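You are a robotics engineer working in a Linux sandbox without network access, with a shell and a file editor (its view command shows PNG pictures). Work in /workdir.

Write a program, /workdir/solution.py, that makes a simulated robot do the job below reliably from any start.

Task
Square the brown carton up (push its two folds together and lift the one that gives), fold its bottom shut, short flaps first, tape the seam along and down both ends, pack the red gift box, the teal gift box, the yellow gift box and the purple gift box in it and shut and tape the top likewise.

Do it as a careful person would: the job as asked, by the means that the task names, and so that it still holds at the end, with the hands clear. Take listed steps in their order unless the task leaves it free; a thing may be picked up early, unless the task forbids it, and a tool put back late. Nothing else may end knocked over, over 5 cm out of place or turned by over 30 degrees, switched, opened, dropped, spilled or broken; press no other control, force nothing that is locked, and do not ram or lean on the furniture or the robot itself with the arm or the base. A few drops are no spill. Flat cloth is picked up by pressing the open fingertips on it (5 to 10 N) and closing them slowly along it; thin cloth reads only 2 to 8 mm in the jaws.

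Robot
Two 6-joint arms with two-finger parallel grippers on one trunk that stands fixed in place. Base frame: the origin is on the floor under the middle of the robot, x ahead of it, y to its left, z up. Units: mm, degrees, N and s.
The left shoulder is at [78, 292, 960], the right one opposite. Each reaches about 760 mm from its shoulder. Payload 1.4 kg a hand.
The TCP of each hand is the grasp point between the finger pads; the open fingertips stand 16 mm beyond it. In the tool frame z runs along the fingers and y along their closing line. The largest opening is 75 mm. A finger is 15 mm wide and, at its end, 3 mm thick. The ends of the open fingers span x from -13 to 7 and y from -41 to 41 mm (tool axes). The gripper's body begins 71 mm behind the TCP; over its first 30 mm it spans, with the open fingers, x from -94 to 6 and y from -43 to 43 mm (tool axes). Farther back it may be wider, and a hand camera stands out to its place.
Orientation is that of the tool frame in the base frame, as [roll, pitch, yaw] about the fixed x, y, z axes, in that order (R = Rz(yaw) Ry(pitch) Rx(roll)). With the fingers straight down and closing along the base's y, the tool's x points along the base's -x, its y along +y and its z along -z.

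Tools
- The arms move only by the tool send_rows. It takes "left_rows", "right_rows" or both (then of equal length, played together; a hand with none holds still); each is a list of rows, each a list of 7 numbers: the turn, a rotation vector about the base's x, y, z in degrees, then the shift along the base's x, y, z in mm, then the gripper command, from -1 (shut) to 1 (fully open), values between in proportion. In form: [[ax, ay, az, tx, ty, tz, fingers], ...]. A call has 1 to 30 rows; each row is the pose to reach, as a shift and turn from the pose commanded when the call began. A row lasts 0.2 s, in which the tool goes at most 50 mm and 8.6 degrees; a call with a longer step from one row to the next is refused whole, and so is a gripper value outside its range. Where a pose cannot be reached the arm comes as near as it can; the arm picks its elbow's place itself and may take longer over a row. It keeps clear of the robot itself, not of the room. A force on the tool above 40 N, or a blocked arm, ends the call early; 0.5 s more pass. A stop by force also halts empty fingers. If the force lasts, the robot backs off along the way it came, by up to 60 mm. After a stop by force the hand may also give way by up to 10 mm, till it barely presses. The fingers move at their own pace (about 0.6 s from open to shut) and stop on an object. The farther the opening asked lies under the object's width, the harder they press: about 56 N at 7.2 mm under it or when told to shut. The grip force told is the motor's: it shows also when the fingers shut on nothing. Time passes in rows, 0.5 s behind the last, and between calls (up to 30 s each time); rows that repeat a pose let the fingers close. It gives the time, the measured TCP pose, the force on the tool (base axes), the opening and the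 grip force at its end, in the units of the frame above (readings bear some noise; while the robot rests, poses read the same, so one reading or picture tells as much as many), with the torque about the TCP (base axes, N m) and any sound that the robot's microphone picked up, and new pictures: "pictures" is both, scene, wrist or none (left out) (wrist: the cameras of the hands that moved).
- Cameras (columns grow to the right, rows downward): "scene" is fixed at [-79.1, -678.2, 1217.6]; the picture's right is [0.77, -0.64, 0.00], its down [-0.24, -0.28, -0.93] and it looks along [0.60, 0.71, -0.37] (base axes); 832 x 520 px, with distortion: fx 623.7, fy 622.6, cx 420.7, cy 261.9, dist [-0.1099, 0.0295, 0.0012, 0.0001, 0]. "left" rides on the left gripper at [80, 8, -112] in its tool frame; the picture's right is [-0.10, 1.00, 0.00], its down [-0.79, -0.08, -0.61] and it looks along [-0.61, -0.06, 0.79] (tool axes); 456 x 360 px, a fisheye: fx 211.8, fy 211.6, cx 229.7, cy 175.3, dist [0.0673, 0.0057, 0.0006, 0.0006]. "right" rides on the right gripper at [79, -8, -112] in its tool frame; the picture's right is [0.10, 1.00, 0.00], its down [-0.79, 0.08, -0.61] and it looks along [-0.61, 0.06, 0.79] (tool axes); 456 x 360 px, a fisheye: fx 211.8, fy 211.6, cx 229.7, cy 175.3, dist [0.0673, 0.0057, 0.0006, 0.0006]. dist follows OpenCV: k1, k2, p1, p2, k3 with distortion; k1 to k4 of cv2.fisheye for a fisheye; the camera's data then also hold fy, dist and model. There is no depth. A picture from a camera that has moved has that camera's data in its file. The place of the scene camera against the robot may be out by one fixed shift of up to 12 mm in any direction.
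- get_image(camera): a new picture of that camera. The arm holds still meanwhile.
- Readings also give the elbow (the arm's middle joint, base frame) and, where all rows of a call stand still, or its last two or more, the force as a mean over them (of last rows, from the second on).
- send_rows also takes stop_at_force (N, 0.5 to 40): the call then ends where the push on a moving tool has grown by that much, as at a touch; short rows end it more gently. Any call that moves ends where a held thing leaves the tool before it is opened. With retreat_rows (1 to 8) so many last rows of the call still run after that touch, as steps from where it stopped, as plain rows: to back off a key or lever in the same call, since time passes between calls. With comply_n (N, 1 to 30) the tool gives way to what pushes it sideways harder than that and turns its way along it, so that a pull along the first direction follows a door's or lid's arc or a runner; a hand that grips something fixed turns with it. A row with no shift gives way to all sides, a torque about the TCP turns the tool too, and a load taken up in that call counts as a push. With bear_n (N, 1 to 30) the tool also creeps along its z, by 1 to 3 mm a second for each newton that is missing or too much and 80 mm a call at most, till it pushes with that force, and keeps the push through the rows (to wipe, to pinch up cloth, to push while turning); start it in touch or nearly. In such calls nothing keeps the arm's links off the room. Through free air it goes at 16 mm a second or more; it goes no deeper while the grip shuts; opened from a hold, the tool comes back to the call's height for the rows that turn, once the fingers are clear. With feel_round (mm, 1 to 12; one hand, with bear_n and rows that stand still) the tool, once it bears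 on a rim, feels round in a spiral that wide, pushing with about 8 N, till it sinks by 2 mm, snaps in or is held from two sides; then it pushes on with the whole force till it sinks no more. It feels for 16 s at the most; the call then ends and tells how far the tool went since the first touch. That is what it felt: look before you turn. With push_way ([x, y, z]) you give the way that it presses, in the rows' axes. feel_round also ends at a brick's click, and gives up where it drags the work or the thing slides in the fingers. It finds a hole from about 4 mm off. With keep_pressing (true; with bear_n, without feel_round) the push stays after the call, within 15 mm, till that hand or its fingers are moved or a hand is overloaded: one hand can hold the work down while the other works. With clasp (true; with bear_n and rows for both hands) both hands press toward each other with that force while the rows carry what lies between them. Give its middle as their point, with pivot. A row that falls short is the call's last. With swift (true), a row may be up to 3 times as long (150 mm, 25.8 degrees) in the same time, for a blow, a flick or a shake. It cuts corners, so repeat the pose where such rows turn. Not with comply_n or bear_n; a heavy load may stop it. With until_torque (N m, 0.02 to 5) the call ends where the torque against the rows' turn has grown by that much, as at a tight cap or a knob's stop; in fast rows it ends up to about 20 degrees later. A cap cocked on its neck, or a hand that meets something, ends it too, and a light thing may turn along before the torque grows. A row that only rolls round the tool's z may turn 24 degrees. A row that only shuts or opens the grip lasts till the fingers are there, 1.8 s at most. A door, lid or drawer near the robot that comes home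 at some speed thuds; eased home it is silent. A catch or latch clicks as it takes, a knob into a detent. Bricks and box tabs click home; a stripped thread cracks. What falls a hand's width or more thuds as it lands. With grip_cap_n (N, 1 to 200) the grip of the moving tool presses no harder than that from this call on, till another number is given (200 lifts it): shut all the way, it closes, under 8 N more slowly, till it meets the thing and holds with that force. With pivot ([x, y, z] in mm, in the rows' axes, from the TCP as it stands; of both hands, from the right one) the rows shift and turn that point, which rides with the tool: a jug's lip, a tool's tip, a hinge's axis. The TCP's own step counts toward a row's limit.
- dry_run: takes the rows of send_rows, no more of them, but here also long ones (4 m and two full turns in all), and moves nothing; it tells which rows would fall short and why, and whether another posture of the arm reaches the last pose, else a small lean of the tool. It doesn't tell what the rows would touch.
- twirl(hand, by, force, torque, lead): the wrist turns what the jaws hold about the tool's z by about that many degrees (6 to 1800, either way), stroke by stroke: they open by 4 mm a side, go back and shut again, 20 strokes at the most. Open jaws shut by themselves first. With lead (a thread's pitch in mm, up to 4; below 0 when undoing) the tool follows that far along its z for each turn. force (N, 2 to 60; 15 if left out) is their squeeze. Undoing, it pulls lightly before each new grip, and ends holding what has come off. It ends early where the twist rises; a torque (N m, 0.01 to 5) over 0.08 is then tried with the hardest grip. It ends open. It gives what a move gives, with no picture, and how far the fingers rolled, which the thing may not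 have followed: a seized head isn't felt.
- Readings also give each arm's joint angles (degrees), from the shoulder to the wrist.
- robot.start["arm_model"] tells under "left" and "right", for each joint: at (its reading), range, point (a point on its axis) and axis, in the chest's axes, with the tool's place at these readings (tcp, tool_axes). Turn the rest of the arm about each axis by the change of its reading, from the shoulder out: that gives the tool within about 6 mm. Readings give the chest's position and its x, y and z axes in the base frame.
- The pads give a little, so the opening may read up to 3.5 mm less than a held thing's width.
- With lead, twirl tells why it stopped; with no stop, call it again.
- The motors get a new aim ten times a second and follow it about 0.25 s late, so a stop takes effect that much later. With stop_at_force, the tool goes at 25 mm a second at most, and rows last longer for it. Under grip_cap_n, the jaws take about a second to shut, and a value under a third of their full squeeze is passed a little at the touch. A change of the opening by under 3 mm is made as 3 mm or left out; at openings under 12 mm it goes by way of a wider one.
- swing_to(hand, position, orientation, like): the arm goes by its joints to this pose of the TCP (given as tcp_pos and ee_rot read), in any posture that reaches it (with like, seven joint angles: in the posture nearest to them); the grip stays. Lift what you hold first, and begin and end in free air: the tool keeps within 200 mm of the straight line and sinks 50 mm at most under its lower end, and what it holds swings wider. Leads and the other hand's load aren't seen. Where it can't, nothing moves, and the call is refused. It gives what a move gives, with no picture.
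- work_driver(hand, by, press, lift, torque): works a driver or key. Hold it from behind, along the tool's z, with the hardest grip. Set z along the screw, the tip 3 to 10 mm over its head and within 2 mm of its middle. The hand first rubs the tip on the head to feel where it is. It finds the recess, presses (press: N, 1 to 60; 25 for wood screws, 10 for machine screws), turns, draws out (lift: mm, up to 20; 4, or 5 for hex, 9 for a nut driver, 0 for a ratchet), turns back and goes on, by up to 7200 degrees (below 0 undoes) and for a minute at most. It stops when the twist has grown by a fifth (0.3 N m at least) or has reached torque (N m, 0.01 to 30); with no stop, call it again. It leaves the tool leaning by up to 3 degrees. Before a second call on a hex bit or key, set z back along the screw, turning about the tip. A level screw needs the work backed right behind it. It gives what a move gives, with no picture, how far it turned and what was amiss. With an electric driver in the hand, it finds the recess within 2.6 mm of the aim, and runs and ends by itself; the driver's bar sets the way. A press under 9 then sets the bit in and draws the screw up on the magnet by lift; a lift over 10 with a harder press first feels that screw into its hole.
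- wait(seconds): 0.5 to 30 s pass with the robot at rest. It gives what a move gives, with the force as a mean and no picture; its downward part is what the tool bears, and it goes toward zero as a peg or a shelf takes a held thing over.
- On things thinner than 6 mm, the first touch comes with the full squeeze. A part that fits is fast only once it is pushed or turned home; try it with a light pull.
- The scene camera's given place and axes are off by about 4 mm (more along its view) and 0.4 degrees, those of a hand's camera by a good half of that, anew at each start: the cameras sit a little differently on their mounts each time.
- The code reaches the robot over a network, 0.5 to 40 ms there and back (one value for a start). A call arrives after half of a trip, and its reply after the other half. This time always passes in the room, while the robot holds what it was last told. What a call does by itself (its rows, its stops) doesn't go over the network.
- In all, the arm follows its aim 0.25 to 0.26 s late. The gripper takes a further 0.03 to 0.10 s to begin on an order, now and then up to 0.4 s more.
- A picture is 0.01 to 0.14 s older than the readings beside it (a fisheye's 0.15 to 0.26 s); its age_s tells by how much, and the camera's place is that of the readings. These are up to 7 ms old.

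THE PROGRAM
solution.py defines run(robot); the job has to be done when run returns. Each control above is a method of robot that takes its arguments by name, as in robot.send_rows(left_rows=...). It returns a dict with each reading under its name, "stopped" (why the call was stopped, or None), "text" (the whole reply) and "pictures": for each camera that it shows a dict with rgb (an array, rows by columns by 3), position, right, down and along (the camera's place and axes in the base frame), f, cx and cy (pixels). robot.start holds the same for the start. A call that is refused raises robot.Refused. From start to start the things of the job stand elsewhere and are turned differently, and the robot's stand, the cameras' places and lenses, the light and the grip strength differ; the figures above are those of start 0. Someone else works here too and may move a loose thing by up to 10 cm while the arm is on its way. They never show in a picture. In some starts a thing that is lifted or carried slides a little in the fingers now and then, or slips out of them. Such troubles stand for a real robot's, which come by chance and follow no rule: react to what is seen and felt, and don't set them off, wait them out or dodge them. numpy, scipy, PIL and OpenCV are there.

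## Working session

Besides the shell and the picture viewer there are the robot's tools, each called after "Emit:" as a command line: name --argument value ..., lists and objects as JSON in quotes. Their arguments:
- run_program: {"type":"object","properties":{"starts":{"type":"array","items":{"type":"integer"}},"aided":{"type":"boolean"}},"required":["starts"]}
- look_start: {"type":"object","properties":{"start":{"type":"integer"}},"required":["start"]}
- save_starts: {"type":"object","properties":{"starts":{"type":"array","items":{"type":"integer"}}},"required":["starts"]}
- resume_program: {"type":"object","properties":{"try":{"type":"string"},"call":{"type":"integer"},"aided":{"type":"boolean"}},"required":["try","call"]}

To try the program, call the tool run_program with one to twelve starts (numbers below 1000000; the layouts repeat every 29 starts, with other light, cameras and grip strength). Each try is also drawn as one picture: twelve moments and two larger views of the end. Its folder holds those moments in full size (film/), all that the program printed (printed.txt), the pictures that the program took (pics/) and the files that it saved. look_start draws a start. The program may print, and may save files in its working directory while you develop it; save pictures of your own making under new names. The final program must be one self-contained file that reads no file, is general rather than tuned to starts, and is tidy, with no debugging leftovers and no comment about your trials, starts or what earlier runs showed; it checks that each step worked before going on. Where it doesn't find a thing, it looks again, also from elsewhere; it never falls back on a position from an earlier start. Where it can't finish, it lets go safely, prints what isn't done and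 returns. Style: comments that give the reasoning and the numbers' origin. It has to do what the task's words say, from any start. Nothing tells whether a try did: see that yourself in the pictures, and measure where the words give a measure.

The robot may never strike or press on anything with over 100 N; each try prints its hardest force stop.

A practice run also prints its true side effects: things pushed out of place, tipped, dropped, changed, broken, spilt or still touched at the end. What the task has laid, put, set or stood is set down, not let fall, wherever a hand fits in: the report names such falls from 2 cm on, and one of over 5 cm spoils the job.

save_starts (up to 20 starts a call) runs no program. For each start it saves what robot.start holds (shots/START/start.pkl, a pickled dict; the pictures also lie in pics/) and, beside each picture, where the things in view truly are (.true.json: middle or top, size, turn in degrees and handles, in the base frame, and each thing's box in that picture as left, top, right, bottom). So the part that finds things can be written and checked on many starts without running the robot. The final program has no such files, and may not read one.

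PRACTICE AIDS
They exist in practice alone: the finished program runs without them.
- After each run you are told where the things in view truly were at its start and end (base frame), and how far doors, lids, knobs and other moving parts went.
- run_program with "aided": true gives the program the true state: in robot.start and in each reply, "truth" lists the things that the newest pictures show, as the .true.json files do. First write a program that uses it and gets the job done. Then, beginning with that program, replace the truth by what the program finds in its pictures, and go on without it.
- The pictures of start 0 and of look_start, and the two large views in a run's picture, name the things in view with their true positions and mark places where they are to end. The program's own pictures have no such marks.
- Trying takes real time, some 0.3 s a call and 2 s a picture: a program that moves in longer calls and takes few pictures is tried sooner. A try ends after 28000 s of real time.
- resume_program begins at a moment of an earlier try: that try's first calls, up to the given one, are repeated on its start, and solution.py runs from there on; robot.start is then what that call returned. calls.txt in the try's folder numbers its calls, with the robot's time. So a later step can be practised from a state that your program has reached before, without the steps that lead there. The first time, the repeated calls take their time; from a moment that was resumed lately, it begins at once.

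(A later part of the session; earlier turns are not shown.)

```bash
cd /workdir; cat src/a_geometry.py src/b_motion.py
```

```text
from collections import Counter, namedtuple
from functools import lru_cache, partial
from itertools import product

import cv2
import numpy as np
from scipy.optimize import least_squares  # DEV
from scipy.spatial.transform import Rotation

# ---------------------------------------------------------------- geometry (mm, degrees, N)

X, Y, Z = np.eye(3)
ZERO = np.zeros(3)
TABLE = 740.0


class Trouble(Exception):
    """A step did not go as planned."""


def sind(a):
    return np.sin(np.radians(a))


def cosd(a):
    return np.cos(np.radians(a))


def norm(v):
    return np.linalg.norm(v, axis=-1)


def unit(v):
    v = np.asarray(v, float)
    return v / norm(v)[..., None]


def wrap(a, period=360):
    return (a + period / 2) % period - period / 2


def angle(a, b):
    return np.degrees(np.arccos(np.clip((unit(a) * unit(b)).sum(-1), -1, 1)))


def heading(v):
    return np.degrees(np.arctan2(v[1], v[0]))


def turn(rotvec):
    return Rotation.from_rotvec(rotvec, degrees=True).as_matrix()


def rotvec(R):
    return Rotation.from_matrix(R).as_rotvec(degrees=True)


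def about(axis, a):
    """Turn about the base's axis number 0, 1 or 2; a may be an array."""
    i, j = (axis + 1) % 3, (axis + 2) % 3
    R = np.zeros(np.shape(a) + (3, 3))
    R[..., axis, axis] = 1
    R[..., i, i] = R[..., j, j] = cosd(a)
    R[..., j, i], R[..., i, j] = sind(a), -sind(a)
    return R


def yawed(a):
    return about(2, a)


def frame(z, x):
    """The orientation with this z axis whose x axis comes nearest to x."""
    z = unit(z)
    x = unit(x - z * np.dot(x, z))
    return np.array([x, np.cross(z, x), z]).T


def between(a, b, f):
    return a + (b - a) * f


def ease(f):
    f = np.clip(f, 0, 1)
    return f * f * (3 - 2 * f)


def shortfall(value, want):
    return np.maximum(0, want - value) ** 2


class Guess:
    """Numbers to be fitted to pictures, believed to lie within `spread` of where they start."""

    def __init__(self, value, spread):
        self.value, self.mean, self.spread = (np.array(v, float) for v in (value, value, spread))


class Block:
    """A cuboid, for keeping clear of things."""

    def __init__(self, centre, axes, size):
        self.centre, self.axes, self.half = np.array(centre, float), axes, np.array(size) / 2
        self.top = self.centre[2] + np.abs(axes[2]) @ self.half

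    def distance(self, columns):
        centre, axes, half = (v.astype(columns.dtype) for v in (self.centre, self.axes, self.half))
        d = np.abs(axes.T @ (columns - centre[:, None])) - half[:, None]
        return np.sqrt((np.maximum(d, 0) ** 2).sum(0)) + np.minimum(d.max(0), 0)


# ---------------------------------------------------------------- the arms' model

# Links and ranges as robot.start["arm_model"] gives them; its third joint is a dummy.
SIDE = {"left": -1, "right": 1}
OTHER = {"left": "right", "right": "left"}
LOW = np.array([-148, -88, 20, -88, 2, -118.0])  # the elbow is straight at 14
HIGH = np.array([173, 118, 175, 88, 178, 118.0])
UPPER_ARM, FOREARM, WRIST = np.array([0, 0, 264.0]), np.array([-60, 0, 245.0]), np.array([0.25, 0, 74.26])
HAND = np.array([44, 0, 166.0])  # from the last joint to the TCP
TIP = np.array([0, 0, 16.0])
DOWN = np.diag([-1.0, 1, -1])
ALOFT = 2000

# The motors are springs (N m per radian: their torque over their lag). Behind the motors, unseen by
# the readings, the gears give way (degrees per N m) and have play (degrees), as the cameras show.
STIFFNESS = np.array([80, 80, 80, 10, 10, 10.0])
GIVE = np.array([0.057, 0.057, 0.057, 0.4, 0.4, 0.4])
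PLAY = np.array([0, 0, 0, 0.13, 0.16, 0])


@lru_cache
def hand_balls(h, opening):
    """The hand as balls (x, y, z, radius) in the tool frame, fingertips first.

    The fingers are wedges with a hollow -x side that thicken from 3 to 25 mm; then come the
    gripper's plate, its motor, and the camera on its bracket."""
    balls = []
    for z, back, thick in ((13, -6, 3), (4, -12, 4), (-6, -19, 7), (-16, -27, 10), (-29, -37, 16), (-42, -50, 22), (-57, -78, 25)):
        r = max(thick / 2, 3)
        across = np.linspace(back, 6 - r, int((6 - r - back) / max(1.3 * r, 7)) + 1 + (z < 10))
        balls += [(x, s * (opening + thick) / 2, z, r) for x in across for s in (-1, 1)]
    balls += [(x, y, -78, 11) for x in (-84, -64, -44, -24, -4) for y in (-34, 0, 34)] + [(-82, 0, -96, 14)]
    balls += [(-44, 0, z, 31) for z in (-108, -137, -166)]
    balls += [(5, 0, -130, 12), (30, 0, -135, 12), (55, 0, -135, 12), (86, -8 * SIDE[h], -120, 20)]
    return np.array(balls, float)


TIPS, FINGERS = 12, len(hand_balls("left", 0)) - 23  # balls of the last 25 mm, and of the whole fingers


def clearance(balls, blocks, enough=60.0):
    """Least distance of each set of balls from the blocks, up to `enough`."""
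    flat = balls.reshape(-1, 4).T.astype(np.float32)
    least = np.full(flat.shape[1], enough, np.float32)
    for block in blocks:
        close = np.flatnonzero(flat[2] - flat[3] < block.top + enough)
        least[close] = np.minimum(least[close], block.distance(flat[:3, close]) - flat[3, close])
    return least.reshape(balls.shape[:-1]).min(-1).astype(float)


def dots(points):
    """Points as balls of no size."""
    return np.concatenate([points, np.zeros(points.shape[:-1] + (1,))], -1)


def floor_room(points, blocks):
    """Least distance of each set of points on the table from the blocks, of which even a thin board counts as a wall."""
    return clearance(dots(points), [Block(b.centre, b.axes, 2 * b.half + 200 * (b.axes[2, 2] > 0.99) * Z) for b in blocks])


def gap(a, b):
    """Least distance between two bodies; the thin fingertips are left out."""
    if a.ndim > b.ndim and a.size > 40000:  # in parts, to save memory
        return np.concatenate([gap(part, b) for part in np.array_split(a, 2)])
    a, b = (v[..., v.reshape(-1, *v.shape[-2:])[0, :, 3] >= 5, :] for v in (a, b))
    a, b = ((v - [400, 0, 950, 0]).astype(np.float32) for v in (a, b))
    square = a[..., :3] @ np.swapaxes(-2 * b[..., :3], -1, -2)
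    square += (a[..., :, None, :3] ** 2).sum(-1) + 1
    square += (b[..., None, :, :3] ** 2).sum(-1)
    return ((np.sqrt(square) - a[..., :, None, 3]).min(-2) - b[..., 3]).min(-1).astype(float)


def spread_orientations():
    """Tool orientations 5 degrees apart in direction (down to slightly up) and 12 in roll."""
    k = np.arange(900) + 0.5
    z, a = k / 720 - 1, k * 137.508
    directions = np.c_[np.sqrt(1 - z * z) * cosd(a), np.sqrt(1 - z * z) * sind(a), z]
    return np.concatenate([frame(d, np.array([-1, 0, -1.01])) @ yawed(np.arange(0, 360, 12)) for d in directions])


ORIENTATIONS = spread_orientations()
JITTER = turn(np.random.default_rng(0).normal(0, 3.5, (200, 3)) * (np.arange(200) > 0)[:, None])

# A place on a planned path: where the tool point is, how the hand has turned since the path's
# start, and the blocks to keep clear of there: all of the hand, and all but its fingers.
Stop = namedtuple("Stop", "at turn blocks near opening", defaults=(np.eye(3), (), (), 0))
Choice = namedtuple("Choice", "R cost room balls variant")


class Arm:
    """An arm's kinematics. `mounting` is its shoulder's shift, and its tilt about x and y."""

    def __init__(self, hand, tilt=0.0):
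        self.hand, self.side = hand, SIDE[hand]
        self.mounting = Guess([0, 0, 0, 0, tilt], [4, 4, 5, 0.5, 0.6])
        self.offset = Guess(np.zeros(6), [0.8, 0.8, 0.8, 3.5, 1.5, 3.5])  # true joint angles minus readings

    def shoulder(self):
        """Its place and axes. A shift makes up for the wrist's offset: the TCP is never read far wrong."""
        *shift, roll, pitch = self.mounting.value
        return np.array([60 + 4.4 * self.offset.value[3], -300.0 * self.side, 960]) + shift, about(0, roll) @ about(1, pitch)

    def chain(self, q):
        """For joint angles (..., 6): points on the joints, their axes, the TCP and its orientation."""
        s, (origin, tilt) = self.side, self.shoulder()
        base = tilt @ yawed(s * q[..., 0])
        upper, fore, wrist = (base @ about(1, q[..., 1:k].sum(-1)) for k in (2, 3, 4))
        R = wrist @ about(0, s * (q[..., 4] - 90)) @ yawed(s * q[..., 5])
        links = [0 * base[..., 0], 20.26 * base[..., 0], upper @ UPPER_ARM, fore @ FOREARM, wrist @ WRIST, 0 * base[..., 0]]
        points = origin + np.cumsum(np.stack(links, -2), -2)
        axes = np.stack([s * base[..., 2]] + [base[..., 1]] * 3 + [s * wrist[..., 0], s * R[..., 2]], -2)
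        return points, axes, points[..., 5, :] + R @ HAND, R

    def forward(self, q):
        return self.chain(q)[2:]

    def inverse(self, p, R):
        """Joint angles for TCP poses, and how far they stay from the limits (below 0: out of reach)."""
        s, (origin, tilt) = self.side, self.shoulder()
        c = (p - R @ HAND - origin) @ tilt
        swing = np.degrees(np.arctan2(c[..., 1], c[..., 0]))
        M = yawed(-swing) @ tilt.T @ R
        pitch = wrap(np.degrees(np.arctan2(M[..., 0, 2], M[..., 2, 2])) - 110) + 110
        w = about(1, pitch) @ WRIST
        out, up = np.hypot(c[..., 0], c[..., 1]) - 20.26 - w[..., 0], c[..., 2] - w[..., 2]
        a, b, d = norm(UPPER_ARM), norm(FOREARM), np.hypot(out, up)
        bend = np.arccos(np.clip((d * d - a * a - b * b) / (2 * a * b), -1, 1))
        lift = np.degrees(np.arctan2(out, up) - np.arctan2(b * np.sin(bend), a + b * np.cos(bend)))
        elbow = np.degrees(bend + np.arctan2(-FOREARM[0], FOREARM[2]))
        lean = -np.degrees(np.arcsin(np.clip(M[..., 1, 2], -1, 1)))
        roll = np.degrees(np.arctan2(M[..., 1, 0], M[..., 1, 1]))
        q = np.stack([s * swing, lift, elbow, pitch - lift - elbow, 90 + s * lean, s * roll], -1)
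        read = q - self.offset.value
        return q, np.minimum(np.minimum(read - LOW, HIGH - read).min(-1), (a + b - d) / 2)

    def jacobian(self, q, point):
        """Motion of a tool point (m) and turn of the tool per radian of each joint, one joint a row."""
        points, axes, p, R = self.chain(q)
        return np.hstack([np.cross(axes, p + R @ point - points) / 1000, axes])

    def beyond(self, q, torque=0):
        """How far the joints stand beyond their readings while the motors add this torque."""
        points, axes, p, R = self.chain(q)
        weights = ((2, (points[1] + points[2]) / 2, 11.8), (3, (points[2] + points[3]) / 2, 9.8), (5, points[4], 4.9), (6, p + R @ [-35, 0, -110], 7.8))
        load = sum(np.cross(axes, points - centre)[:, 2] * weight / 1000 * (np.arange(6) < k) for k, centre, weight in weights) - torque
        return self.offset.value + GIVE * load + PLAY * np.tanh(load / 0.03)

    def balls(self, q, opening=0, held=()):
        """Hand, held thing and arm as balls (..., n, 4) in the base frame."""
        points, axes, p, R = self.chain(q)
        hand = np.vstack([hand_balls(self.hand, opening), *held])
        _, root, elbow, wrist, last, _ = np.moveaxis(points, -2, 0)
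        motor = self.side * axes[..., 4, :]
        housing = elbow + 0.09 * (wrist - elbow) + 0.175 * np.cross(wrist - elbow, axes[..., 1, :])  # the forearm sets out from beside the elbow
        arm = [last - 72 * motor, last - 40 * motor, (last + wrist) / 2]
        arm += [between(wrist, housing, f) for f in np.arange(6) / 5] + [between(elbow, root, f) for f in (0, 0.25, 0.5)]
        centres = np.concatenate([p[..., None, :] + hand[:, :3] @ np.swapaxes(R, -1, -2), np.stack(arm, -2)], -2)
        radii = np.r_[hand[:, 3], 35, 33, 46, 52, 39, 39, 39, 39, 80, 62, 38, 38]  # the room that dry_run asks for between the arms
        return np.concatenate([centres, np.broadcast_to(radii[:, None], centres.shape[:-1] + (1,))], -1)

    def body(self, q, opening=0, held=()):
        """The balls twice: where they are, and where the robot, which keeps its arms apart, believes them to be.

        The second set is put ALOFT, where it can meet only the other arm's."""
        believed = TOLD[self.hand].balls(q - self.offset.value, opening)
        return np.concatenate([self.balls(q, opening, held), believed + [0, 0, ALOFT, 0]], -2)

    def rank(self, stops, prefer, among=ORIENTATIONS, point=TIP, opening=0, want=12, other=None, keep=800):
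        """Orientations for a path, best first: liked by prefer, well in reach and clear of things."""
        cost = prefer(among)
        among, cost = among[cost < cost.min() + 200], cost[cost < cost.min() + 200]
        solved = [self.inverse(s.at - s.turn @ among @ point, s.turn @ among) for s in stops]
        margin = np.min([m for _, m in solved], 0)
        cost = cost + shortfall(margin, 16) / 15 + 5 * shortfall(margin, 7)
        best = np.argsort(cost)[:keep]
        balls = np.stack([self.body(q[best], s.opening or opening) for s, (q, _) in zip(stops, solved)], 1)
        room = np.min([np.minimum(clearance(balls[:, k, TIPS:], s.blocks), clearance(balls[:, k, FINGERS:], s.near))
                       for k, s in enumerate(stops)], 0)
        if other is not None:
            room = np.minimum(room, gap(balls, other).min(1) - 12)
        cost = cost[best] + shortfall(room, want) / 8
        order = np.argsort(cost)
        if WHY[0]: why(self, stops, among[best][order][0], point, opening, cost[order[0]])  # DEV
        return Choice(among[best][order], cost[order], np.minimum(room, margin[best] - 4)[order], balls[order], np.zeros(len(order)))

    def choose(self, stops, prefer, **options):
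        """The best orientation, sought more finely, and its room."""
        rough = self.rank(stops, prefer, **options)
        fine = self.rank(stops, prefer, **dict(options, among=JITTER @ rough.R[0]))
        note('choose', self.hand, fine.cost[0], fine.room[0], fine.R[0].T[[0, 2]].round(2).tolist())  # DEV
        return fine.R[0], fine.room[0]


TOLD = {h: Arm(h) for h in SIDE}  # the arms as the robot itself reckons them


def merged(rankings):
    """One ranking from {variant of the path: its ranking}."""
    fields = [np.concatenate(f) for f in zip(*(r._replace(variant=r.variant + v) for v, r in rankings.items()))]
    order = np.argsort(fields[1])
    return Choice(*(f[order] for f in fields))


def choose_both(left, right, want=28):
    """From two rankings over paths played together, the best pair that keeps the arms apart."""
    best, tried = (np.inf,), []
    for j, cost in enumerate(right.cost):
        count = np.searchsorted(left.cost, min(best[0] - cost, left.cost[0] + 60))
        if not count or len(tried) == 25:
            break
        if all(right.variant[j] != right.variant[k] or norm(rotvec(right.R[j] @ right.R[k].T)) > 11 for k in tried):
            tried.append(j)
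            apart = gap(left.balls[:count], right.balls[j]).min(1)
            total = left.cost[:count] + cost + shortfall(apart, want) / 8
            best = min(best, (total.min(), total.argmin(), j, apart[total.argmin()]))
    _, i, j, apart = best
    note('both', best, left.room[i], right.room[j], left.variant[i], right.variant[j], left.R[i].T[[0, 2]].round(2).tolist(), right.R[j].T[[0, 2]].round(2).tolist())  # DEV
< truncated lines 329-338 >
...= namedtuple("Held", "width balls centre weight", defaults=(ZERO, 0.0))
NOTHING = Held(0, np.zeros((0, 4)))
PLATE = Block((50, 0, 865), np.eye(3), (250, 870, 90))  # it carries the arms
ROOM = [Block((700, 0, TABLE - 100), np.eye(3), (1000, 3000, 200)), PLATE,
        Block((400, 530, 1000), np.eye(3), (2000, 200, 2000))]  # the room's left wall
MAX_LAG = (84, 16.5)  # a hand that trails its aim by over 100 mm or 20 degrees counts as blocked


def together(moments):
    """[{hand: way}, ...] -> {hand: [way, ...]}"""
    return {h: [m[h] for m in moments] for h in moments[0]}


class Arms:
    """Moves the hands in true coordinates.

    The joints are springs, so a push is made by aiming each joint beyond its place by torque over
    stiffness. What friction and sag leave over is learnt from the readings as the move goes on."""

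    def __init__(self, robot):
        self.robot, self.reply = robot, robot.start
        self.model = {h: Arm(h, tilt=-1.2) for h in SIDE}
        self.nudge = {h: ZERO for h in SIDE}  # true place minus the model's, from a close look in this posture
        self.opening = {h: self.reply[h + "_opening"] for h in SIDE}
        self.heard = ""
        self.sent, self.way, self.learnt, self.held = {}, {}, {}, dict.fromkeys(SIDE, NOTHING)
        for h in SIDE:
            self.take_stock(h)

    def __getitem__(self, h):
        return self.model[h]

    def reading(self, h):
        R = Rotation.from_euler("xyz", self.reply[h + "_ee_rot"], degrees=True).as_matrix()
        return TOLD[h].inverse(np.array(self.reply[h + "_tcp_pos"]), R)[0]

    def joints(self, h):
        read, way = self.reading(h), self.way[h]
        q = read + self[h].beyond(read, self.torque(h, read, way.point, way.force))
        q[0] -= 0.15 * np.tanh((self.sent[h][0] - read[0]) / 0.2)  # no weight takes up the first joint's play
        return q

    def pose(self, h):
        p, R = self[h].forward(self.joints(h))
        return p + self.nudge[h], R

    def at(self, h):
        p, R = self.pose(h)
        return p + R @ self.way[h].point

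    def width(self, h):
        return self.reply[h + "_opening"]

    def body(self, h, q=None, opening=None):
        return self[h].body(self.joints(h) if q is None else q, self.width(h) if opening is None else opening, [self.held[h].balls])

    def solve(self, h, way):
        return self[h].inverse(way.at - way.R @ way.point - self.nudge[h], way.R)

    def take_stock(self, h):
        self.sent[h], self.learnt[h], self.way[h] = self.reading(h), np.zeros(6), Way(ZERO, DOWN)
        self.way[h] = Way(*self.pose(h), point=ZERO)

    def torque(self, h, q, point, force):
        held = self.held[h]
        return self[h].jacobian(q, point)[:, :3] @ force + self[h].jacobian(q, held.centre)[:, 2] * held.weight

    def push(self, h):
        """The force with which the tool point presses, from the joints' lag, weighted by their friction."""
        q, point = self.joints(h), self.way[h].point
        torque = np.radians(self.sent[h] - self.reading(h)) * STIFFNESS - self.torque(h, q, point, ZERO)
        return np.linalg.lstsq(self[h].jacobian(q, point)[:, :3] / STIFFNESS[:, None], torque / STIFFNESS, rcond=None)[0]

    def command(self, h, way):
        q, margin = self.solve(h, way)
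        if margin < -8:
            raise Trouble(f"a place is out of the {h} hand's reach")
        torque = self.torque(h, q, way.point, way.force)
        lag = np.degrees(torque / STIFFNESS) + self.learnt[h]
        twist = np.radians(lag) @ self[h].jacobian(q, ZERO)
        lag /= max(1, norm(twist[:3]) * 1000 / MAX_LAG[0], np.degrees(norm(twist[3:])) / MAX_LAG[1])
        return np.clip(q - self[h].beyond(q, torque) + lag, LOW + 1, HIGH - 1)

    def take(self, reply):
        self.reply = reply
        self.heard += str(reply.get("heard", ""))
        self.log()  # DEV

    def listen(self):
        """The sounds since this was last asked."""
        heard, self.heard = self.heard, ""
        return heard

    def lost(self, h):
        return self.width(h) < 0.6 * self.held[h].width - 1

    def play(self, tracks, **options):
        """Send {hand: rows of six joint angles and the opening}."""
        for first in range(0, max(map(len, tracks.values())), 30):
            rows = {}
            for h, track in tracks.items():
                part = track[first:first + 30]
                (p0, R0), (p, R) = TOLD[h].forward(self.sent[h]), TOLD[h].forward(part[:, :6])
                rows[h + "_rows"] = np.c_[rotvec(R @ R0.T), p - p0, np.clip(part[:, 6] / 37.5 - 1, -1, 1)].tolist()
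                self.sent[h], self.opening[h] = part[-1, :6], part[-1, 6]
            self.take(self.robot.send_rows(**rows, pictures="none", **options))
            reason = self.reply["stopped"] or next((key for key in self.reply if "out of reach" in key), None)
            if reason:
                note('CUT', reason, self.reply.get(reason))  # DEV
                self.regain()
                raise Trouble(f"a move was cut short: {reason}")
            if any(map(self.lost, SIDE)):
                raise Trouble("a thing has slipped out of the fingers")

    def regain(self):
        """Rows count from the robot's own aim, which a stop changes; swing_to sets it to a known one."""
        for h in SIDE:
            self.take_stock(h)
        for h in SIDE:
            p, R = TOLD[h].forward(self.sent[h])
            try:
                self.take(self.robot.swing_to(hand=h, position=p.tolist(), like=np.insert(self.sent[h], 2, 0).tolist(),
                                              orientation=Rotation.from_matrix(R).as_euler("xyz", degrees=True).tolist()))
            except self.robot.Refused:
                continue

    def rows_between(self, h, a, b, pace):
        (p0, R0), (p1, R1) = TOLD[h].forward(a), TOLD[h].forward(b)
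        return int(max(norm(p1 - p0) / pace, norm(rotvec(R1 @ R0.T)) / min(pace / 2, 6.5), np.abs(b - a).max() / 9)) + 1

    def go(self, paths, pace=15, learn=0.0, free=None, slack=14, dwell=1, **options):
        """Straight moves through {hand: way or list of ways}, `pace` mm a row.

        Afterwards the share `learn` of the miss is added to later aims, except along free[hand],
        the direction in which the thing touched sets the place. Friction alone leaves some 5 mm:
        a miss of over `slack` means that something is in the way."""
        paths = {h: [w] if isinstance(w, Way) else w for h, w in paths.items()}
        tracks = {h: [] for h in paths}
        last = {h: self.sent[h] for h in paths}
        for goals in zip(*paths.values()):
            goals = dict(zip(paths, goals))
            count = max(self.rows_between(h, last[h], self.command(h, w), pace) for h, w in goals.items())
            for h, b in goals.items():
                a = self.way[h]
                a = a._replace(at=a.at + a.R @ (b.point - a.point), point=b.point)
                jump, spin = last[h] - self.command(h, a), rotvec(b.R @ a.R.T)
                if b.opening is not None:
                    self.opening[h] = b.opening
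                for f in np.arange(1, count + 1) / count:
                    way = b._replace(at=a.at + f * (b.at - a.at), R=turn(f * spin) @ a.R, force=a.force + f * (b.force - a.force))
                    last[h] = self.command(h, way) + (1 - f) * jump
                    tracks[h].append([*last[h], self.opening[h]])
                self.way[h] = b
        self.play({h: np.array(t + t[-1:] * dwell) for h, t in tracks.items()}, **options)
        for h in paths if learn else ():
            way, normal = self.way[h], (free or {}).get(h, ZERO)
            miss = way.at - self.at(h)
            miss = miss - normal * (miss @ normal)
            ahead = unit(way.force + 1e-9) * min(0, miss @ unit(way.force + 1e-9)) * way.force.any()  # what is pushed gave way early
            missed(h, norm(miss - ahead), slack)  # DEV
            if norm(miss - ahead) > slack:
                raise Trouble(f"something is in the {h} hand's way")
            miss = np.r_[miss / 1000, np.radians(rotvec(way.R @ self.pose(h)[1].T))]
            step = np.linalg.solve(self[h].jacobian(self.joints(h), way.point).T, miss)
            self.learnt[h] = np.clip(self.learnt[h] + learn * np.degrees(step), -9, 9)

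    def settle(self, paths, within=2.0, **options):
        """Go, and correct until the hands are where they should be."""
        for _ in range(3):
            self.go(paths, learn=0.85, **options)
            paths = {h: self.way[h] for h in paths}
            if max(norm(w.at - self.at(h)) for h, w in paths.items()) < within:
                break

    def grip(self, ways, widths, force):
        """Shut the jaws, and make sure that what they have is as thick as it should be."""
        self.go({h: w._replace(opening=0) for h, w in ways.items()}, dwell=9, grip_cap_n=force)
        note('grip', [self.width(h) for h in ways])  # DEV
        if not all(widths[0] < self.width(h) < widths[1] for h in ways):
            raise Trouble("a grip has missed")

    def back_off(self, h, blocks, most):
        """Draw a hand away from what it touches, by the way that leaves it the most room."""
        way, other = self.way[h], self.body(OTHER[h])

        def room(goal):
            q, margins = zip(*(self.solve(h, way._replace(at=between(way.at, goal, f))) for f in (0.3, 0.6, 1)))
            balls = self.body(h, np.array(q))
            return clearance(balls, blocks).sum() - shortfall(gap(balls, other), 30).sum() / 5 - 10 * shortfall(min(margins), 2)

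        directions = [unit(between(Z, aside, f) + 1e-6) for aside in (-way.R[:, 2], -SIDE[h] * Y) for f in (0, 0.5, 1)]
        self.go({h: way._replace(at=max((way.at + d * most * f for f in (0.2, 0.6, 1) for d in directions), key=room))}, pace=10)

    def rise(self, blocks):
        """Lift both hands together till they are clear of the blocks: straight up, or by the shoulder where the arm can't do that."""
        paths = {h: [self.way[h]] for h in SIDE}
        for _ in range(8):
            joints = {h: self.solve(h, path[-1])[0] for h, path in paths.items()}
            if min(clearance(self.body(h, q), blocks) for h, q in joints.items()) > 15:
                break
            for h, path in paths.items():
                way = path[-1]._replace(at=path[-1].at + 22 * Z)
                p, R = self[h].forward(joints[h] - [0, 3, 0, 0, 0, 0])
                path.append(way if self.solve(h, way)[1] > 4 else Way(p + self.nudge[h], R, point=ZERO))
        self.go(paths, pace=12)

    def relax(self, *hands):
        for h in hands or SIDE:
            self.learnt[h] = np.zeros(6)

    def wait(self, seconds):
        self.take(self.robot.wait(seconds=seconds))

    def route(self, h, a, b, opening, blocks, other):
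        """A path in joint space by two random via points: (cost, least room, its joints)."""
        rng, f = np.random.default_rng(0), np.linspace(0, 1, 9)[1:, None]

        def judge(vias):
            knots = np.concatenate([np.broadcast_to(a, vias[:, :1].shape), vias, np.broadcast_to(b, vias[:, :1].shape)], 1)
            q = (knots[:, :-1, None] + f * np.diff(knots, axis=1)[:, :, None]).reshape(len(vias), -1, 6)
            balls = self.body(h, q, opening)
            room = np.minimum(clearance(balls, blocks), gap(balls, other) - 10)
            stride = np.abs(np.diff(knots, axis=1) * [1, 1, 1, 0.6, 0.6, 0.5]).max(-1)
            cost = ((shortfall(room, 30) / 60 + shortfall(room, 8) + 1) * np.repeat(stride + 3, 8, 1)).sum(1)
            k = cost.argmin()
            return cost[k], room[k].min(), vias[k], knots[k], room[k]

        straight = a + np.outer([1 / 3, 2 / 3], b - a)
        raised = [np.array([a, b]) + [0, -lift, 0, 0, 0, 0] for lift in (6, 12, 20, 30)]
        best = judge(straight[None])
        if best[1] < 25:
            best = judge(np.clip([straight, *raised], LOW + 4, HIGH - 4))
            for spread in (16, 12, 8, 6, 4, 25, 12, 6):
                if spread == 25 and best[1] > 8:
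                    break
                noise = rng.normal(0, spread, (40, 2, 6)) * (np.arange(40) > 0)[:, None, None]
                best = judge(np.clip(best[2] + noise, LOW + 4, HIGH - 4))
        return best[0], best[1] - min(max(best[4][-1], 0), self.room(h, a, opening, blocks, other), 6), best[3]

    def room(self, h, q, opening, blocks, other):
        balls = self.body(h, q, opening)
        return min(clearance(balls, blocks), gap(balls, other) - 10)

    def travel(self, goals, blocks, pace=42):
        """Free moves to {hand: way} that keep clear of the blocks and of the other arm."""
        self.relax(*goals)
        self.nudge.update(dict.fromkeys(goals, ZERO))
        start = {h: self.joints(h) for h in SIDE}
        end = {h: np.clip(self.solve(h, w)[0], LOW + 2, HIGH - 2) for h, w in goals.items()}
        wide = {h: self.width(h) if w.opening is None else w.opening for h, w in goals.items()}
        plans = []
        for order in {tuple(goals), tuple(goals)[::-1]} if len(goals) > 1 else [tuple(goals)]:
            now, plan = dict(start), {}
            for h in order:
                plan[h] = self.route(h, start[h], end[h], wide[h], blocks, self.body(OTHER[h], now[OTHER[h]]))
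                now[h] = end[h]
            plans.append(plan)
        plan = min(plans, key=lambda p: (sum(r[0] for r in p.values()), tuple(p)))
        note('travel', {h: (round(r[0]), round(r[1])) for h, r in plan.items()})  # DEV
        if min(r[1] for r in plan.values()) < -4:
            raise Trouble("no free way for the hands")
        tracks = {}
        for h, (_, _, knots) in plan.items():
            self.way[h] = goals[h]
            knots = [self.sent[h]] + [self.command(h, Way(*self[h].forward(q), point=ZERO)) for q in (*knots[1:3], end[h])]
            legs = [np.linspace(a, b, self.rows_along(h, a, b, pace) + 1)[1:] for a, b in zip(knots, knots[1:])]
            opening = self.opening[h] if goals[h].opening is None else goals[h].opening
            tracks[h] = np.vstack(knots[:1] * (3 if opening < self.opening[h] - 5 else 0) + legs + [knots[-1]])  # jaws shut before they set off
            tracks[h] = np.c_[tracks[h], np.full(len(tracks[h]), opening)]
        if len(tracks) == 2:  # both at once where that keeps them apart too
            count = max(map(len, tracks.values()))
            both = {h: t[np.minimum(np.arange(count), len(t) - 1)] for h, t in tracks.items()}
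            apart = gap(*(self.body(h, t[:, :6] + self[h].offset.value, wide[h]) for h, t in both.items()))
            if apart.min() > min(40, apart[0] - 1, apart[-1] - 1):
                return self.play(both)
        for h, track in tracks.items():
            self.play({h: track})

    def rows_along(self, h, a, b, pace):
        p, R = TOLD[h].forward(np.linspace(a, b, 9))
        spin = norm(rotvec(R[1:] @ np.swapaxes(R[:-1], 1, 2))).max()
        return int(8 * max(norm(np.diff(p, axis=0)).max() / pace, spin / min(pace / 4, 8))) + 1
```

```bash
cd /workdir; tail -5 src/a_geometry.py; head -10 src/b_motion.py; cat src/c_things.py src/d_vision.py
```

```text
    _, i, j, apart = best
    note('both', best, left.room[i], right.room[j], left.variant[i], right.variant[j], left.R[i].T[[0, 2]].round(2).tolist(), right.R[j].T[[0, 2]].round(2).tolist())  # DEV
    if min(left.room[i], right.room[j], apart - 12) < -3:
        raise Trouble("the two hands find no room to work together")
    return {"left": left.R[i], "right": right.R[j]}, {"left": left.variant[i], "right": right.variant[j]}
# ---------------------------------------------------------------- moving the arms

# Where a hand is to be: its tool point `point` at `at`, turned as R, with the jaws `opening` mm
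# apart (None: as they are), pushing with `force`.
Way = namedtuple("Way", "at R opening force point", defaults=(None, ZERO, TIP))
# What a hand holds: its width in the jaws, and, in the tool frame, its balls and its weight's centre.
Held = namedtuple("Held", "width balls centre weight", defaults=(ZERO, 0.0))
NOTHING = Held(0, np.zeros((0, 4)))
PLATE = Block((50, 0, 865), np.eye(3), (250, 870, 90))  # it carries the arms
ROOM = [Block((700, 0, TABLE - 100), np.eye(3), (1000, 3000, 200)), PLATE,
# ---------------------------------------------------------------- the things of the job

SHORT, LONG = 0, 1
BOARD = 3.5  # thickness of the carton's card
FLAP = 76.4  # from hinge to edge
INSIDE = (150, 220)  # length of the short and the long walls
HALF_HEIGHT = (46.7, 50.7)  # the long walls are taller, so that their flaps lie on the short ones
FLAT = 2.1  # corner angle of the flat carton: the card's thickness keeps it from 0
SIDES = [(SHORT, -1), (SHORT, 1), (LONG, -1), (LONG, 1)]


class Carton:
    """The carton as a hinged model.

    U runs along the seam, to the right; A points to the end that is worked on; N = A x U points
    away from the robot when it stands, and up when it lies. `corner` is 90 when it is square.
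    `flaps` and `under` are the fold angles, in the order of SIDES, at that end and the other."""

    def __init__(self, centre, U, A=Z, corner=90.0, flaps=(0,) * 4, under=(0,) * 4):
        self.centre, self.U, self.A, self.N = np.array(centre, float), U, A, np.cross(A, U)
        self.corner, self.flaps, self.under = corner, flaps, under
        self.axes = np.array([U, self.N, A]).T
        self.yaw, self.upright, self.sealed = heading(U), A[2] > 0.5, under[0] > 45

    @classmethod
    def standing(cls, x, y, yaw, corner=90.0, sealed=False, flaps=(0,) * 4):
        """On its upright flaps, or on its sealed bottom."""
        height = HALF_HEIGHT[LONG] + (BOARD / 2 if sealed else FLAP)
        return cls((x, y, TABLE + height), yawed(yaw)[:, 0], Z, corner, flaps, (90 * sealed,) * 4)

    @classmethod
    def lying(cls, x, y, yaw, corner=90.0, sealed=False):
        """On a long wall, whose middle is at x, y, with the end to work on toward the robot."""
        U, ahead, _ = yawed(yaw).T
        centre = np.array([x, y, TABLE + BOARD]) + INSIDE[SHORT] / 2 * (U * cosd(corner) + Z * sind(corner))
        return cls(centre, U, -ahead, corner, under=(90 * sealed,) * 4)

    def but(self, **changes):
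        return Carton(**{key: changes.get(key, getattr(self, key)) for key in ("centre", "U", "A", "corner", "flaps", "under")})

    def pose(self):
        x, y, _ = self.centre if self.upright else self.wall(LONG, -1)[0]
        return x, y, self.yaw, self.corner, *self.flaps

    def posed(self, x, y, yaw, corner, *flaps):
        return (Carton.standing if self.upright else Carton.lying)(x, y, yaw, corner, self.sealed).but(flaps=flaps)

    def looseness(self):
        """By how much the corner and the flaps may be off."""
        if self.corner < 15:
            return 3 * (self.corner > FLAT), 0, 0, 0, 0
        return 1.5 if self.sealed else 12, *[10 if 10 < f < 80 else 5 for f in self.flaps]

    def point(self, u, n, a):
        """a counts from the short flaps' hinges."""
        return self.centre + self.axes @ [u, n, a + HALF_HEIGHT[SHORT]]

    def local(self, p):
        return (p - self.point(0, 0, 0)) @ self.axes

    def wall(self, kind, sign):
        """Its middle, its direction and its outward normal."""
        slant = self.U * cosd(self.corner) + self.N * sind(self.corner)
        along, across = (slant, self.U * INSIDE[LONG]) if kind == SHORT else (self.U, slant * INSIDE[SHORT])
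        out = sign * unit(across - along * (across @ along))
        return self.centre + sign * across / 2 + out * BOARD / 2, along, out

    def flap(self, kind, sign, fold, end=1):
        """The middle of its hinge, its direction from there, and the normal of its outer face."""
        middle, _, out = self.wall(kind, sign)
        A = end * self.A
        return middle + A * HALF_HEIGHT[kind], A * cosd(fold) - out * sind(fold), out * cosd(fold) + A * sind(fold)

    def panel(self, kind, sign, fold, end=1):
        hinge, outward, normal = self.flap(kind, sign, fold, end)
        return Block(hinge + outward * FLAP / 2, np.array([self.wall(kind, sign)[1], outward, normal]).T, (INSIDE[kind] - 6, FLAP, BOARD))

    def panels(self):
        """{(end, kind, sign): Block}; end 0 is the wall."""
        panels = {}
        for k, (kind, sign) in enumerate(SIDES):
            middle, along, out = self.wall(kind, sign)
            panels[0, kind, sign] = Block(middle, np.array([along, self.A, out]).T, (INSIDE[kind], 2 * HALF_HEIGHT[kind], BOARD))
            for end, folds in ((1, self.flaps), (-1, self.under)):
                panels[end, kind, sign] = self.panel(kind, sign, folds[k], end)
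        return panels

    def blocks(self, *but_for):
        return [block for key, block in self.panels().items() if key not in but_for]

    def faces(self):
        """The blocks as pictures show them: when it lies flat, its dark rims are lost in their shadows."""
        return [Block(b.centre + 1.25 * Z, b.axes, 2 * b.half - [0, 1, 2.5]) if self.corner < 10 else b for b in self.blocks()]

    def hull(self, over=6):
        """One block from the table up to this height over the hinges; if it lies, round all of it."""
        top, section = self.point(0, 0, over), (227 + 150 * abs(cosd(self.corner)), 150 * sind(self.corner) + 7)
        if self.upright:
            return Block((*top[:2], (top[2] + TABLE) / 2), self.axes, (*section, top[2] - TABLE))
        return Block(self.centre, self.axes, (*section, 2 * (HALF_HEIGHT[LONG] + FLAP)))


GIFTS = ("red", "teal", "yellow", "purple")
GIFT = np.array([54, 54, 76.0])
ON_BOARD = TABLE + 8

# Where a gift or the gun is: the middle of its foot, its yaw, and 90 for a gift that lies on its side.
Place = namedtuple("Place", "foot yaw tipped", defaults=(0,))


def gift_pose(gift, up=0):
    """The middle of its bottom, and its axes."""
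    axes = yawed(gift.yaw) @ about(1, gift.tipped)
    return gift.foot + Z * (GIFT[0 if gift.tipped else 2] / 2 + up) - axes[:, 2] * GIFT[2] / 2, axes


def gift_blocks(gift, size=GIFT):
    bottom, axes = gift_pose(gift)
    return [Block(bottom + axes[:, 2] * GIFT[2] / 2, axes, size)]


# The tape gun in its own frame: the origin is the roller's middle, x runs from the handle to the
# nose, y from the roller's side to the roll's. It lies with z up.
ROLL = np.array([-104.5, 57.5, 0])  # middle of the roll of tape, whose radius is 55
ROLLER = 12.5  # radius
GUN_CENTRE, GUN_WEIGHT = np.array([-121, 50, 0.0]), 4.4
GUN_BALLS = np.array([(x, 33, 0, 20) for x in (-281, -251, -221, -191)] + [(-6, 8, z, 20) for z in (-15, 15)]
                     + [(*(ROLL + 28 * yawed(a)[:, 0]), 36) for a in range(0, 360, 60)], float)


def gun_frame(gun):
    """Origin and axes of a lying gun, whose Place is that of its roll."""
    axes = yawed(gun.yaw)
    return gun.foot + Z * 29 - axes @ ROLL, axes


def gun_blocks(gun):
    origin, axes = gun_frame(gun)
    return ([Block(origin + axes @ [-232, 33, 0], axes, (126, 22, 36)), Block(origin + axes @ [-16, 10, 0], axes, (60, 50, 58))]
            + [Block(origin + axes @ ROLL, axes @ yawed(a), (102, 43, 58)) for a in (0, 45, 90, 135)])
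# ---------------------------------------------------------------- pictures

# Colours, with the grey table as white: ranges of the hue (degrees in the plane of log R/G and
# log B/G), of the distance from grey in that plane, and of the brightness over the table's.
COLOURS = {"brown": ((-72, -42), (0.26, 1.5), (0.1, 3)), "flat": ((-62, -46), (0.3, 0.8), (0.4, 1.08)),
           "wood": ((-80, -58), (0.2, 0.7), (0.6, 3)), "tape": ((-70, -52), (0.85, 2), (0.2, 3)),
           "red": ((-32, 8), (0.4, 9), (0.1, 3)), "teal": ((155, 205), (0.5, 9), (0.1, 3)),
           "yellow": ((-92, -72), (0.95, 9), (0.2, 3)), "purple": ((32, 80), (0.5, 9), (0.1, 3)),
           "white": ((-200, 300), (-1, 0.14), (1.13, 3)), "grey": ((-200, 300), (-1, 0.11), (0.55, 1.2))}


def within(value, low, high, soft):
    return np.clip(np.minimum(value - low, high - value) / soft + 0.5, 0, 1)


def sample(image, uv):
    """The image at pixel places (..., 2); 0 outside it."""
    values = cv2.remap(image, uv.reshape(len(uv), -1, 2).astype(np.float32), None, cv2.INTER_LINEAR)
    return values.reshape(uv.shape[:-1] + image.shape[2:])


def to_pixels(lens, P):
    """Pixel places of points in the camera's frame."""
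    k, r = lens["dist"], np.hypot(P[..., 0], P[..., 1]) + 1e-9
    if lens["model"] == "fisheye":
        t = np.minimum(np.arctan2(r, P[..., 2]), 1.7)
        t2 = t * t
        xy = P[..., :2] * (t * (1 + t2 * (k[0] + t2 * (k[1] + t2 * (k[2] + t2 * k[3])))) / r)[..., None]
    else:
        depth = np.maximum(P[..., 2], r / 1.5)  # the polynomial holds only inside the picture
        x, y, r2 = P[..., 0] / depth, P[..., 1] / depth, (r / depth) ** 2
        grow = 1 + r2 * (k[0] + r2 * (k[1] + r2 * k[4])) + 2 * (k[2] * y + k[3] * x)
        xy = np.stack([x * grow + k[3] * r2, y * grow + k[2] * r2], -1)
    return xy * [lens["f"], lens["fy"]] + [lens["cx"], lens["cy"]]


def coarse_rays(lens):
    """The ray of every fourth pixel."""
    rows, columns = lens["rgb"].shape[:2]
    uv = np.stack(np.meshgrid(np.arange(1.5, columns, 4), np.arange(1.5, rows, 4)), -1)
    w = np.zeros_like(uv)
    for _ in range(12):  # w: the ray's direction round the axis, times its angle from it
        t = norm(w)[..., None]
        rays = np.concatenate([w * np.sinc(t / np.pi), np.cos(t)], -1)
        w += 0.7 * (uv - to_pixels(lens, rays)) / lens["f"]
    return rays


def told_pose(picture):
    axes = np.array([picture["right"], picture["down"], picture["along"]]).T
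    return np.array(picture["position"], float), Rotation.from_matrix(axes).as_matrix()


TABLE_SPOTS = np.array([(x, y, TABLE) for x in range(450, 800, 12) for y in range(-600, 380, 12)])


class Camera:
    """A camera that is fixed, or rides on an arm. `error` is its turn and shift on its mount."""

    def __init__(self, picture, arm=None, tool=(ZERO, np.eye(3))):
        position, axes = told_pose(picture)
        self.position, self.axes = (position - tool[0]) @ tool[1], tool[1].T @ axes
        self.arm, self.rays, self.table = arm, coarse_rays(picture), None
        self.error = Guess(np.zeros(6), np.repeat([0.25, 2] if arm else [0.4, 6], 3))

    def guesses(self):
        return [self.error] + ([self.arm.mounting, self.arm.offset] if self.arm else [])


class View:
    """A picture, and where its camera truly was.

    `joints` are the arm's angles without their offsets, and `balls` the robot's body. `stray` is
    the turn and shift of the hand that the arm's model leaves unexplained."""

    def __init__(self, camera, picture, joints, balls):
        self.camera, self.lens, self.joints, self.colours = camera, picture, joints, {}
        self.stray = Guess(np.zeros(6), np.repeat([0.2, 1.5] if camera.arm else [0, 0], 3))
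        self.aim()
        self.mask(balls)
        self.balance()

    def aim(self):
        camera, stray, error = self.camera, self.stray.value, self.camera.error.value
        p, R = camera.arm.forward(self.joints + camera.arm.offset.value) if camera.arm else (ZERO, np.eye(3))
        self.tcp, R = p + stray[3:], turn(stray[:3]) @ R
        self.position, self.axes = self.tcp + R @ (camera.position + error[3:]), R @ camera.axes @ turn(error[:3])

    def slopes(self, guess):
        """The camera's turn (radians) and shift per unit of each of the guess's numbers."""
        position, axes, rows = self.position, self.axes, []
        for step in 0.1 * np.eye(len(guess.value)):
            guess.value += step
            self.aim()
            guess.value -= step
            rows.append(np.r_[np.radians(rotvec(self.axes @ axes.T)), self.position - position] / 0.1)
        self.aim()
        return np.array(rows)

    def project(self, P):
        return to_pixels(self.lens, (P - self.position) @ self.axes)

    def mask(self, balls):
        """Marks as usable what the robot doesn't hide."""
        rays, offsets = self.camera.rays, (balls[:, :3] - self.position) @ self.axes
        apart = norm(offsets) > balls[:, 3] + 12  # all but the camera's own
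        offsets, radii = offsets[apart], balls[apart, 3]
        hidden = (rays @ unit(offsets).T > np.sqrt(1 - (radii / norm(offsets)) ** 2)).any(-1) | (rays[..., 2] < cosd(60))
        free = cv2.erode((~hidden).astype(np.float32), np.ones((3, 3)))
        self.usable = cv2.resize(free, self.lens["rgb"].shape[1::-1])

    def balance(self):
        """Takes out the colour cast, which a camera's first picture of the table shows."""
        image = cv2.GaussianBlur(self.lens["rgb"].astype(np.float32), (0, 0), 0.7)
        if self.camera.table is None:
            uv = self.project(TABLE_SPOTS)
            seen = sample(image, uv)
            pale = (sample(self.usable, uv) > 0.5) & (np.ptp(seen, axis=1) < 0.3 * seen.mean(1)) & (seen.mean(1) > 60)
            self.camera.table = np.median(seen[pale] if pale.sum() > 30 else image.reshape(-1, 3), 0)
        self.image = image / self.camera.table
        red, green, blue = np.log(np.moveaxis(self.image, -1, 0) + 0.05)
        self.hue = wrap(np.degrees(np.arctan2(blue - green, red - green)) - 60) + 60
        self.chroma, self.brightness = np.hypot(red - green, blue - green), self.image.mean(-1)

    def colour(self, name):
        """How well each pixel has this colour, from 0 to 1."""
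        if name not in self.colours:
            hue, chroma, brightness = COLOURS[name]
            self.colours[name] = within(self.hue, *hue, 6) * within(self.chroma, *chroma, 0.08) * within(self.brightness, *brightness, 0.08)
        return self.colours[name]

    def contrast(self, name, inside, outside):
        """By how much the points inside have this colour more than those outside, summed over the last axis."""
        a, b = self.project(inside), self.project(outside)
        return ((sample(self.colour(name), a) - sample(self.colour(name), b)) * sample(self.usable, a) * sample(self.usable, b)).sum(-1)


def hits(origin, rays, blocks):
    """How far each ray goes until it meets one of the blocks."""
    nearest = np.full(len(rays), np.inf)
    for block in blocks:
        start, step = (origin - block.centre) @ block.axes, 1 / (rays @ block.axes + 1e-12)
        middle, half = -start * step, block.half * np.abs(step)
        enter, leave = (middle - half).max(1), (middle + half).min(1)
        nearest = np.minimum(nearest, np.where((enter < leave) & (leave > 0), enter, np.inf))
    return nearest


def outline(view, blocks, others):
    """Points on the blocks' silhouette that the others leave in view: their block, place in it, and outward normal."""
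    index, local, direction = [], [], []
    for k, block in enumerate(blocks):
        eye = (view.position - block.centre) @ block.axes
        for i, j, m in ((0, 1, 2), (1, 2, 0), (2, 0, 1)):
            count = int(min(block.half[i] / 4, 12 + block.half[i] / 20))
            for a, b in ((1, 1), (1, -1), (-1, 1), (-1, -1)):
                if count and (a * eye[j] > block.half[j]) != (b * eye[m] > block.half[m]):  # one face shows, the other doesn't
                    points = np.empty((count, 3))
                    points[:, i], points[:, j], points[:, m] = (2 * np.arange(count) + 1) / count - 1, a, b
                    index += [k] * count
                    local.append(points)
                    direction += [block.axes[:, i]] * count
    index, local = np.array(index), np.vstack(local)
    rays = placed(blocks, index, local) - view.position
    normals = unit(np.cross(rays, direction))
    normals *= np.sign((normals * (placed(blocks, index, local) - placed(blocks, index, 0 * local))).sum(1))[:, None]
    pixel = normals / view.lens["f"]
    keep = np.ones(len(index), bool)
    for out in (0.3, 3):
        keep &= np.isinf(hits(view.position, unit(rays) + out * pixel, blocks))
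    keep &= np.isfinite(hits(view.position, unit(rays) - 3 * pixel, blocks))
    for out in (-3, 3):
        keep &= hits(view.position, unit(rays) + out * pixel, others) > norm(rays) - 12
    return index[keep], local[keep], np.array(direction)[keep], normals[keep]


def placed(blocks, index, local):
    centres, axes = np.array([b.centre for b in blocks]), np.array([b.axes * b.half for b in blocks])
    return centres[index] + np.einsum("nij,nj->ni", axes[index], local)


Edges = namedtuple("Edges", "view thing index local found normal sought")


def find_edges(view, thing, blocks, others, reach):
    """Seeks the thing's outline within `reach` pixels of where its blocks are."""
    index, local, direction, outward = outline(view, blocks, others)
    if not len(index):
        return None
    points = placed(blocks, index, local)
    uv = view.project(points)
    normal = unit(view.project(points + direction) - uv)[:, ::-1] * [1, -1]
    normal *= np.sign((normal * (view.project(points + outward) - uv)).sum(1))[:, None]
    steps = np.arange(-reach - 3, reach + 3.1, 0.5)
    line = uv[:, None] + normal[:, None] * steps[:, None]
    rgb, colour, usable = (sample(image, line) for image in (view.image, view.colour(thing.colour), view.usable))
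    contrast = norm(rgb[:, 8:-4] - rgb[:, 4:-8]) / (0.4 + rgb[:, 6:-6].mean(-1))
    strength = contrast * np.maximum(colour[:, :-12], colour[:, 2:-10]) * (1 - 0.6 * colour[:, 12:]) * usable[:, :-12] * usable[:, 12:]
    rows, k = np.arange(len(uv)), (strength * np.exp(-0.5 * (steps[6:-6] / reach) ** 2))[:, 1:-1].argmax(1) + 1
    for _ in range(2):  # up to the contrast's own peak
        k = np.clip(k + np.argmax([contrast[rows, k + d] for d in (-1, 0, 1)], 0) - 1, 1, contrast.shape[1] - 2)
    before, peak, after = (contrast[rows, k + d] for d in (-1, 0, 1))
    offset = steps[k + 6] + 0.25 * (after - before) / np.maximum(2 * peak - before - after, 1e-6)
    sought = usable[:, len(steps) // 2 - 5:len(steps) // 2 + 6].min(1) > 0.5
    good = sought & (strength[rows, k] > 0.04) & (peak >= np.maximum(before, after))
    return Edges(view, thing, index[good], local[good], (uv + normal * offset[:, None])[good], normal[good], sought.sum())


class Thing:
    """Something to be fitted to pictures: shape(*pose) gives its blocks; a pose starts with x, y and yaw."""

    def __init__(self, shape, colour, pose, spread=(15, 15, 10)):
        self.shape, self.colour, self.pose = shape, colour, Guess(pose, spread)
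        self.sought = self.seen = self.fit = 0  # points of the outline in view, those found, and their share

    def blocks(self):
        return self.shape(*self.pose.value)

    def found(self):
        return self.fit > 0.4 and self.seen > 12


def rim(view, blocks, count=60):
    """At most so many points of the silhouette, and their outward normals."""
    index, local, _, normals = outline(view, blocks, ())
    some = np.unique(np.linspace(0, len(index), count, endpoint=False).astype(int))[:len(index)]
    return placed(blocks, index[some], local[some]), normals[some]


def search(views, thing, span, turns, step):
    """Puts the thing where its colour ends best along its outline, within `span` (x, y) of where it is."""
    x, y, yaw, *rest = thing.pose.value
    shifts = np.array([(a, b, 0) for a in np.arange(-span[0], span[0] + 1, step) for b in np.arange(-span[1], span[1] + 1, step)], np.float32)
    scores = np.zeros((len(turns), len(shifts)))
    for score, by in zip(scores, turns):
        blocks = thing.shape(x, y, yaw + by, *rest)
        for view in views:
            points, normals = rim(view, blocks, 40)
            if len(points):
                score += view.contrast(thing.colour, *(shifts[:, None] + np.float32(points + side * step * normals) for side in (-0.8, 0.8)))
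    i, j = np.unravel_index(scores.argmax(), scores.shape)
    thing.pose.value[:3] = thing.pose.mean[:3] = x + shifts[j, 0], y + shifts[j, 1], yaw + turns[i]
    note('search', thing.colour, thing.pose.value[:3], scores.max() / len(views))  # DEV


def align(view, things, doubt):
    """Finds, by random tries, the stray that makes a picture from an uncalibrated hand match the things."""
    rng, best = np.random.default_rng(0), np.zeros(6)
    rims = [(t.colour, *rim(view, t.blocks(), 100)) for t in things]
    for depth, share in ((14, 1), (8, 0.4), (4, 0.2)):
        tries = best + rng.normal(0, doubt * share * np.repeat([3.5, 8], 3), (2000, 6))
        moved = lambda P: (P - view.tcp - tries[:, None, 3:]) @ turn(tries[:, :3]) + view.tcp
        score = sum(view.contrast(colour, moved(P - depth * n), moved(P + depth * n)) for colour, P, n in rims)
        best = tries[np.argmax(score - (tries ** 2 @ np.repeat([0.04, 0.01], 3)))]
    view.stray.value += best
    view.aim()


def refine(views, things, free, others=(), reaches=(10, 6, 3, 3)):
    """Fits the things' outlines to the pictures by changing the guesses in `free`, in robust Gauss-Newton steps."""
    ends = np.cumsum([0] + [len(g.value) for g in free])
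    columns = {g: slice(a, b) for g, a, b in zip(free, ends, ends[1:])}
    spread = np.concatenate([[], *(g.spread for g in free)])

    def misses(e, P):
        return ((e.view.project(P) - e.found) * e.normal).sum(1)

    for reach in reaches:
        blocks = {t: t.blocks() for t in things}
        moved = {t: [t.shape(*(t.pose.value + step)) for step in 0.1 * np.eye(len(t.pose.value))] for t in things if t.pose in columns}
        edges, miss, slopes = [], [np.zeros(0)], [np.zeros((0, ends[-1]))]
        for view in views:
            twists = {g: view.slopes(g) for g in (view.stray, *view.camera.guesses()) if g in columns}
            for t in things:
                e = find_edges(view, t, blocks[t], [*others, *(b for u in things if u is not t for b in blocks[u])], reach)
                if e is None:
                    continue
                P = placed(blocks[t], e.index, e.local)
                gradient = np.array([misses(e, P + a / 2) - misses(e, P - a / 2) for a in np.eye(3)]).T
                rows = np.zeros((len(P), ends[-1]))
                if t in moved:
                    rows[:, columns[t.pose]] = np.array([((placed(b, e.index, e.local) - P) * gradient).sum(1) for b in moved[t]]).T / 0.1
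                for g, twist in twists.items():
                    rows[:, columns[g]] = -np.c_[np.cross(P - view.position, gradient), gradient] @ twist.T
                edges, miss, slopes = edges + [e], miss + [misses(e, P)], slopes + [rows * spread]
        miss, slopes, step = np.concatenate(miss), np.vstack(slopes), np.zeros(ends[-1])
        drift = np.concatenate([[], *(g.value - g.mean for g in free)]) / np.maximum(spread, 1e-9)
        for scale in np.geomspace(reach / 2, max(reach / 8, 0.6), 8):
            # Neighbouring points err together, so each counts as if it were a pixel and a half off.
            weighted = slopes.T / (1 + ((miss + slopes @ step) / scale) ** 2) / 1.5 ** 2
            step = -np.linalg.solve(weighted @ slopes + np.eye(len(step)), weighted @ miss + drift)
        for g in free:
            g.value += (step * spread)[columns[g]]
        for view in views:
            view.aim()
    for t in things:
        mine, blocks = [e for e in edges if e.thing is t], t.blocks()
        t.seen = sum((np.abs(misses(e, placed(blocks, e.index, e.local))) < 1.5).sum() for e in mine)
        t.sought = sum(e.sought for e in mine)
        t.fit = t.seen / max(t.sought, 1)
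    LAST[:] = views, things, edges, np.median(np.abs(miss + slopes @ step)) if len(miss) else 9  # DEV
```

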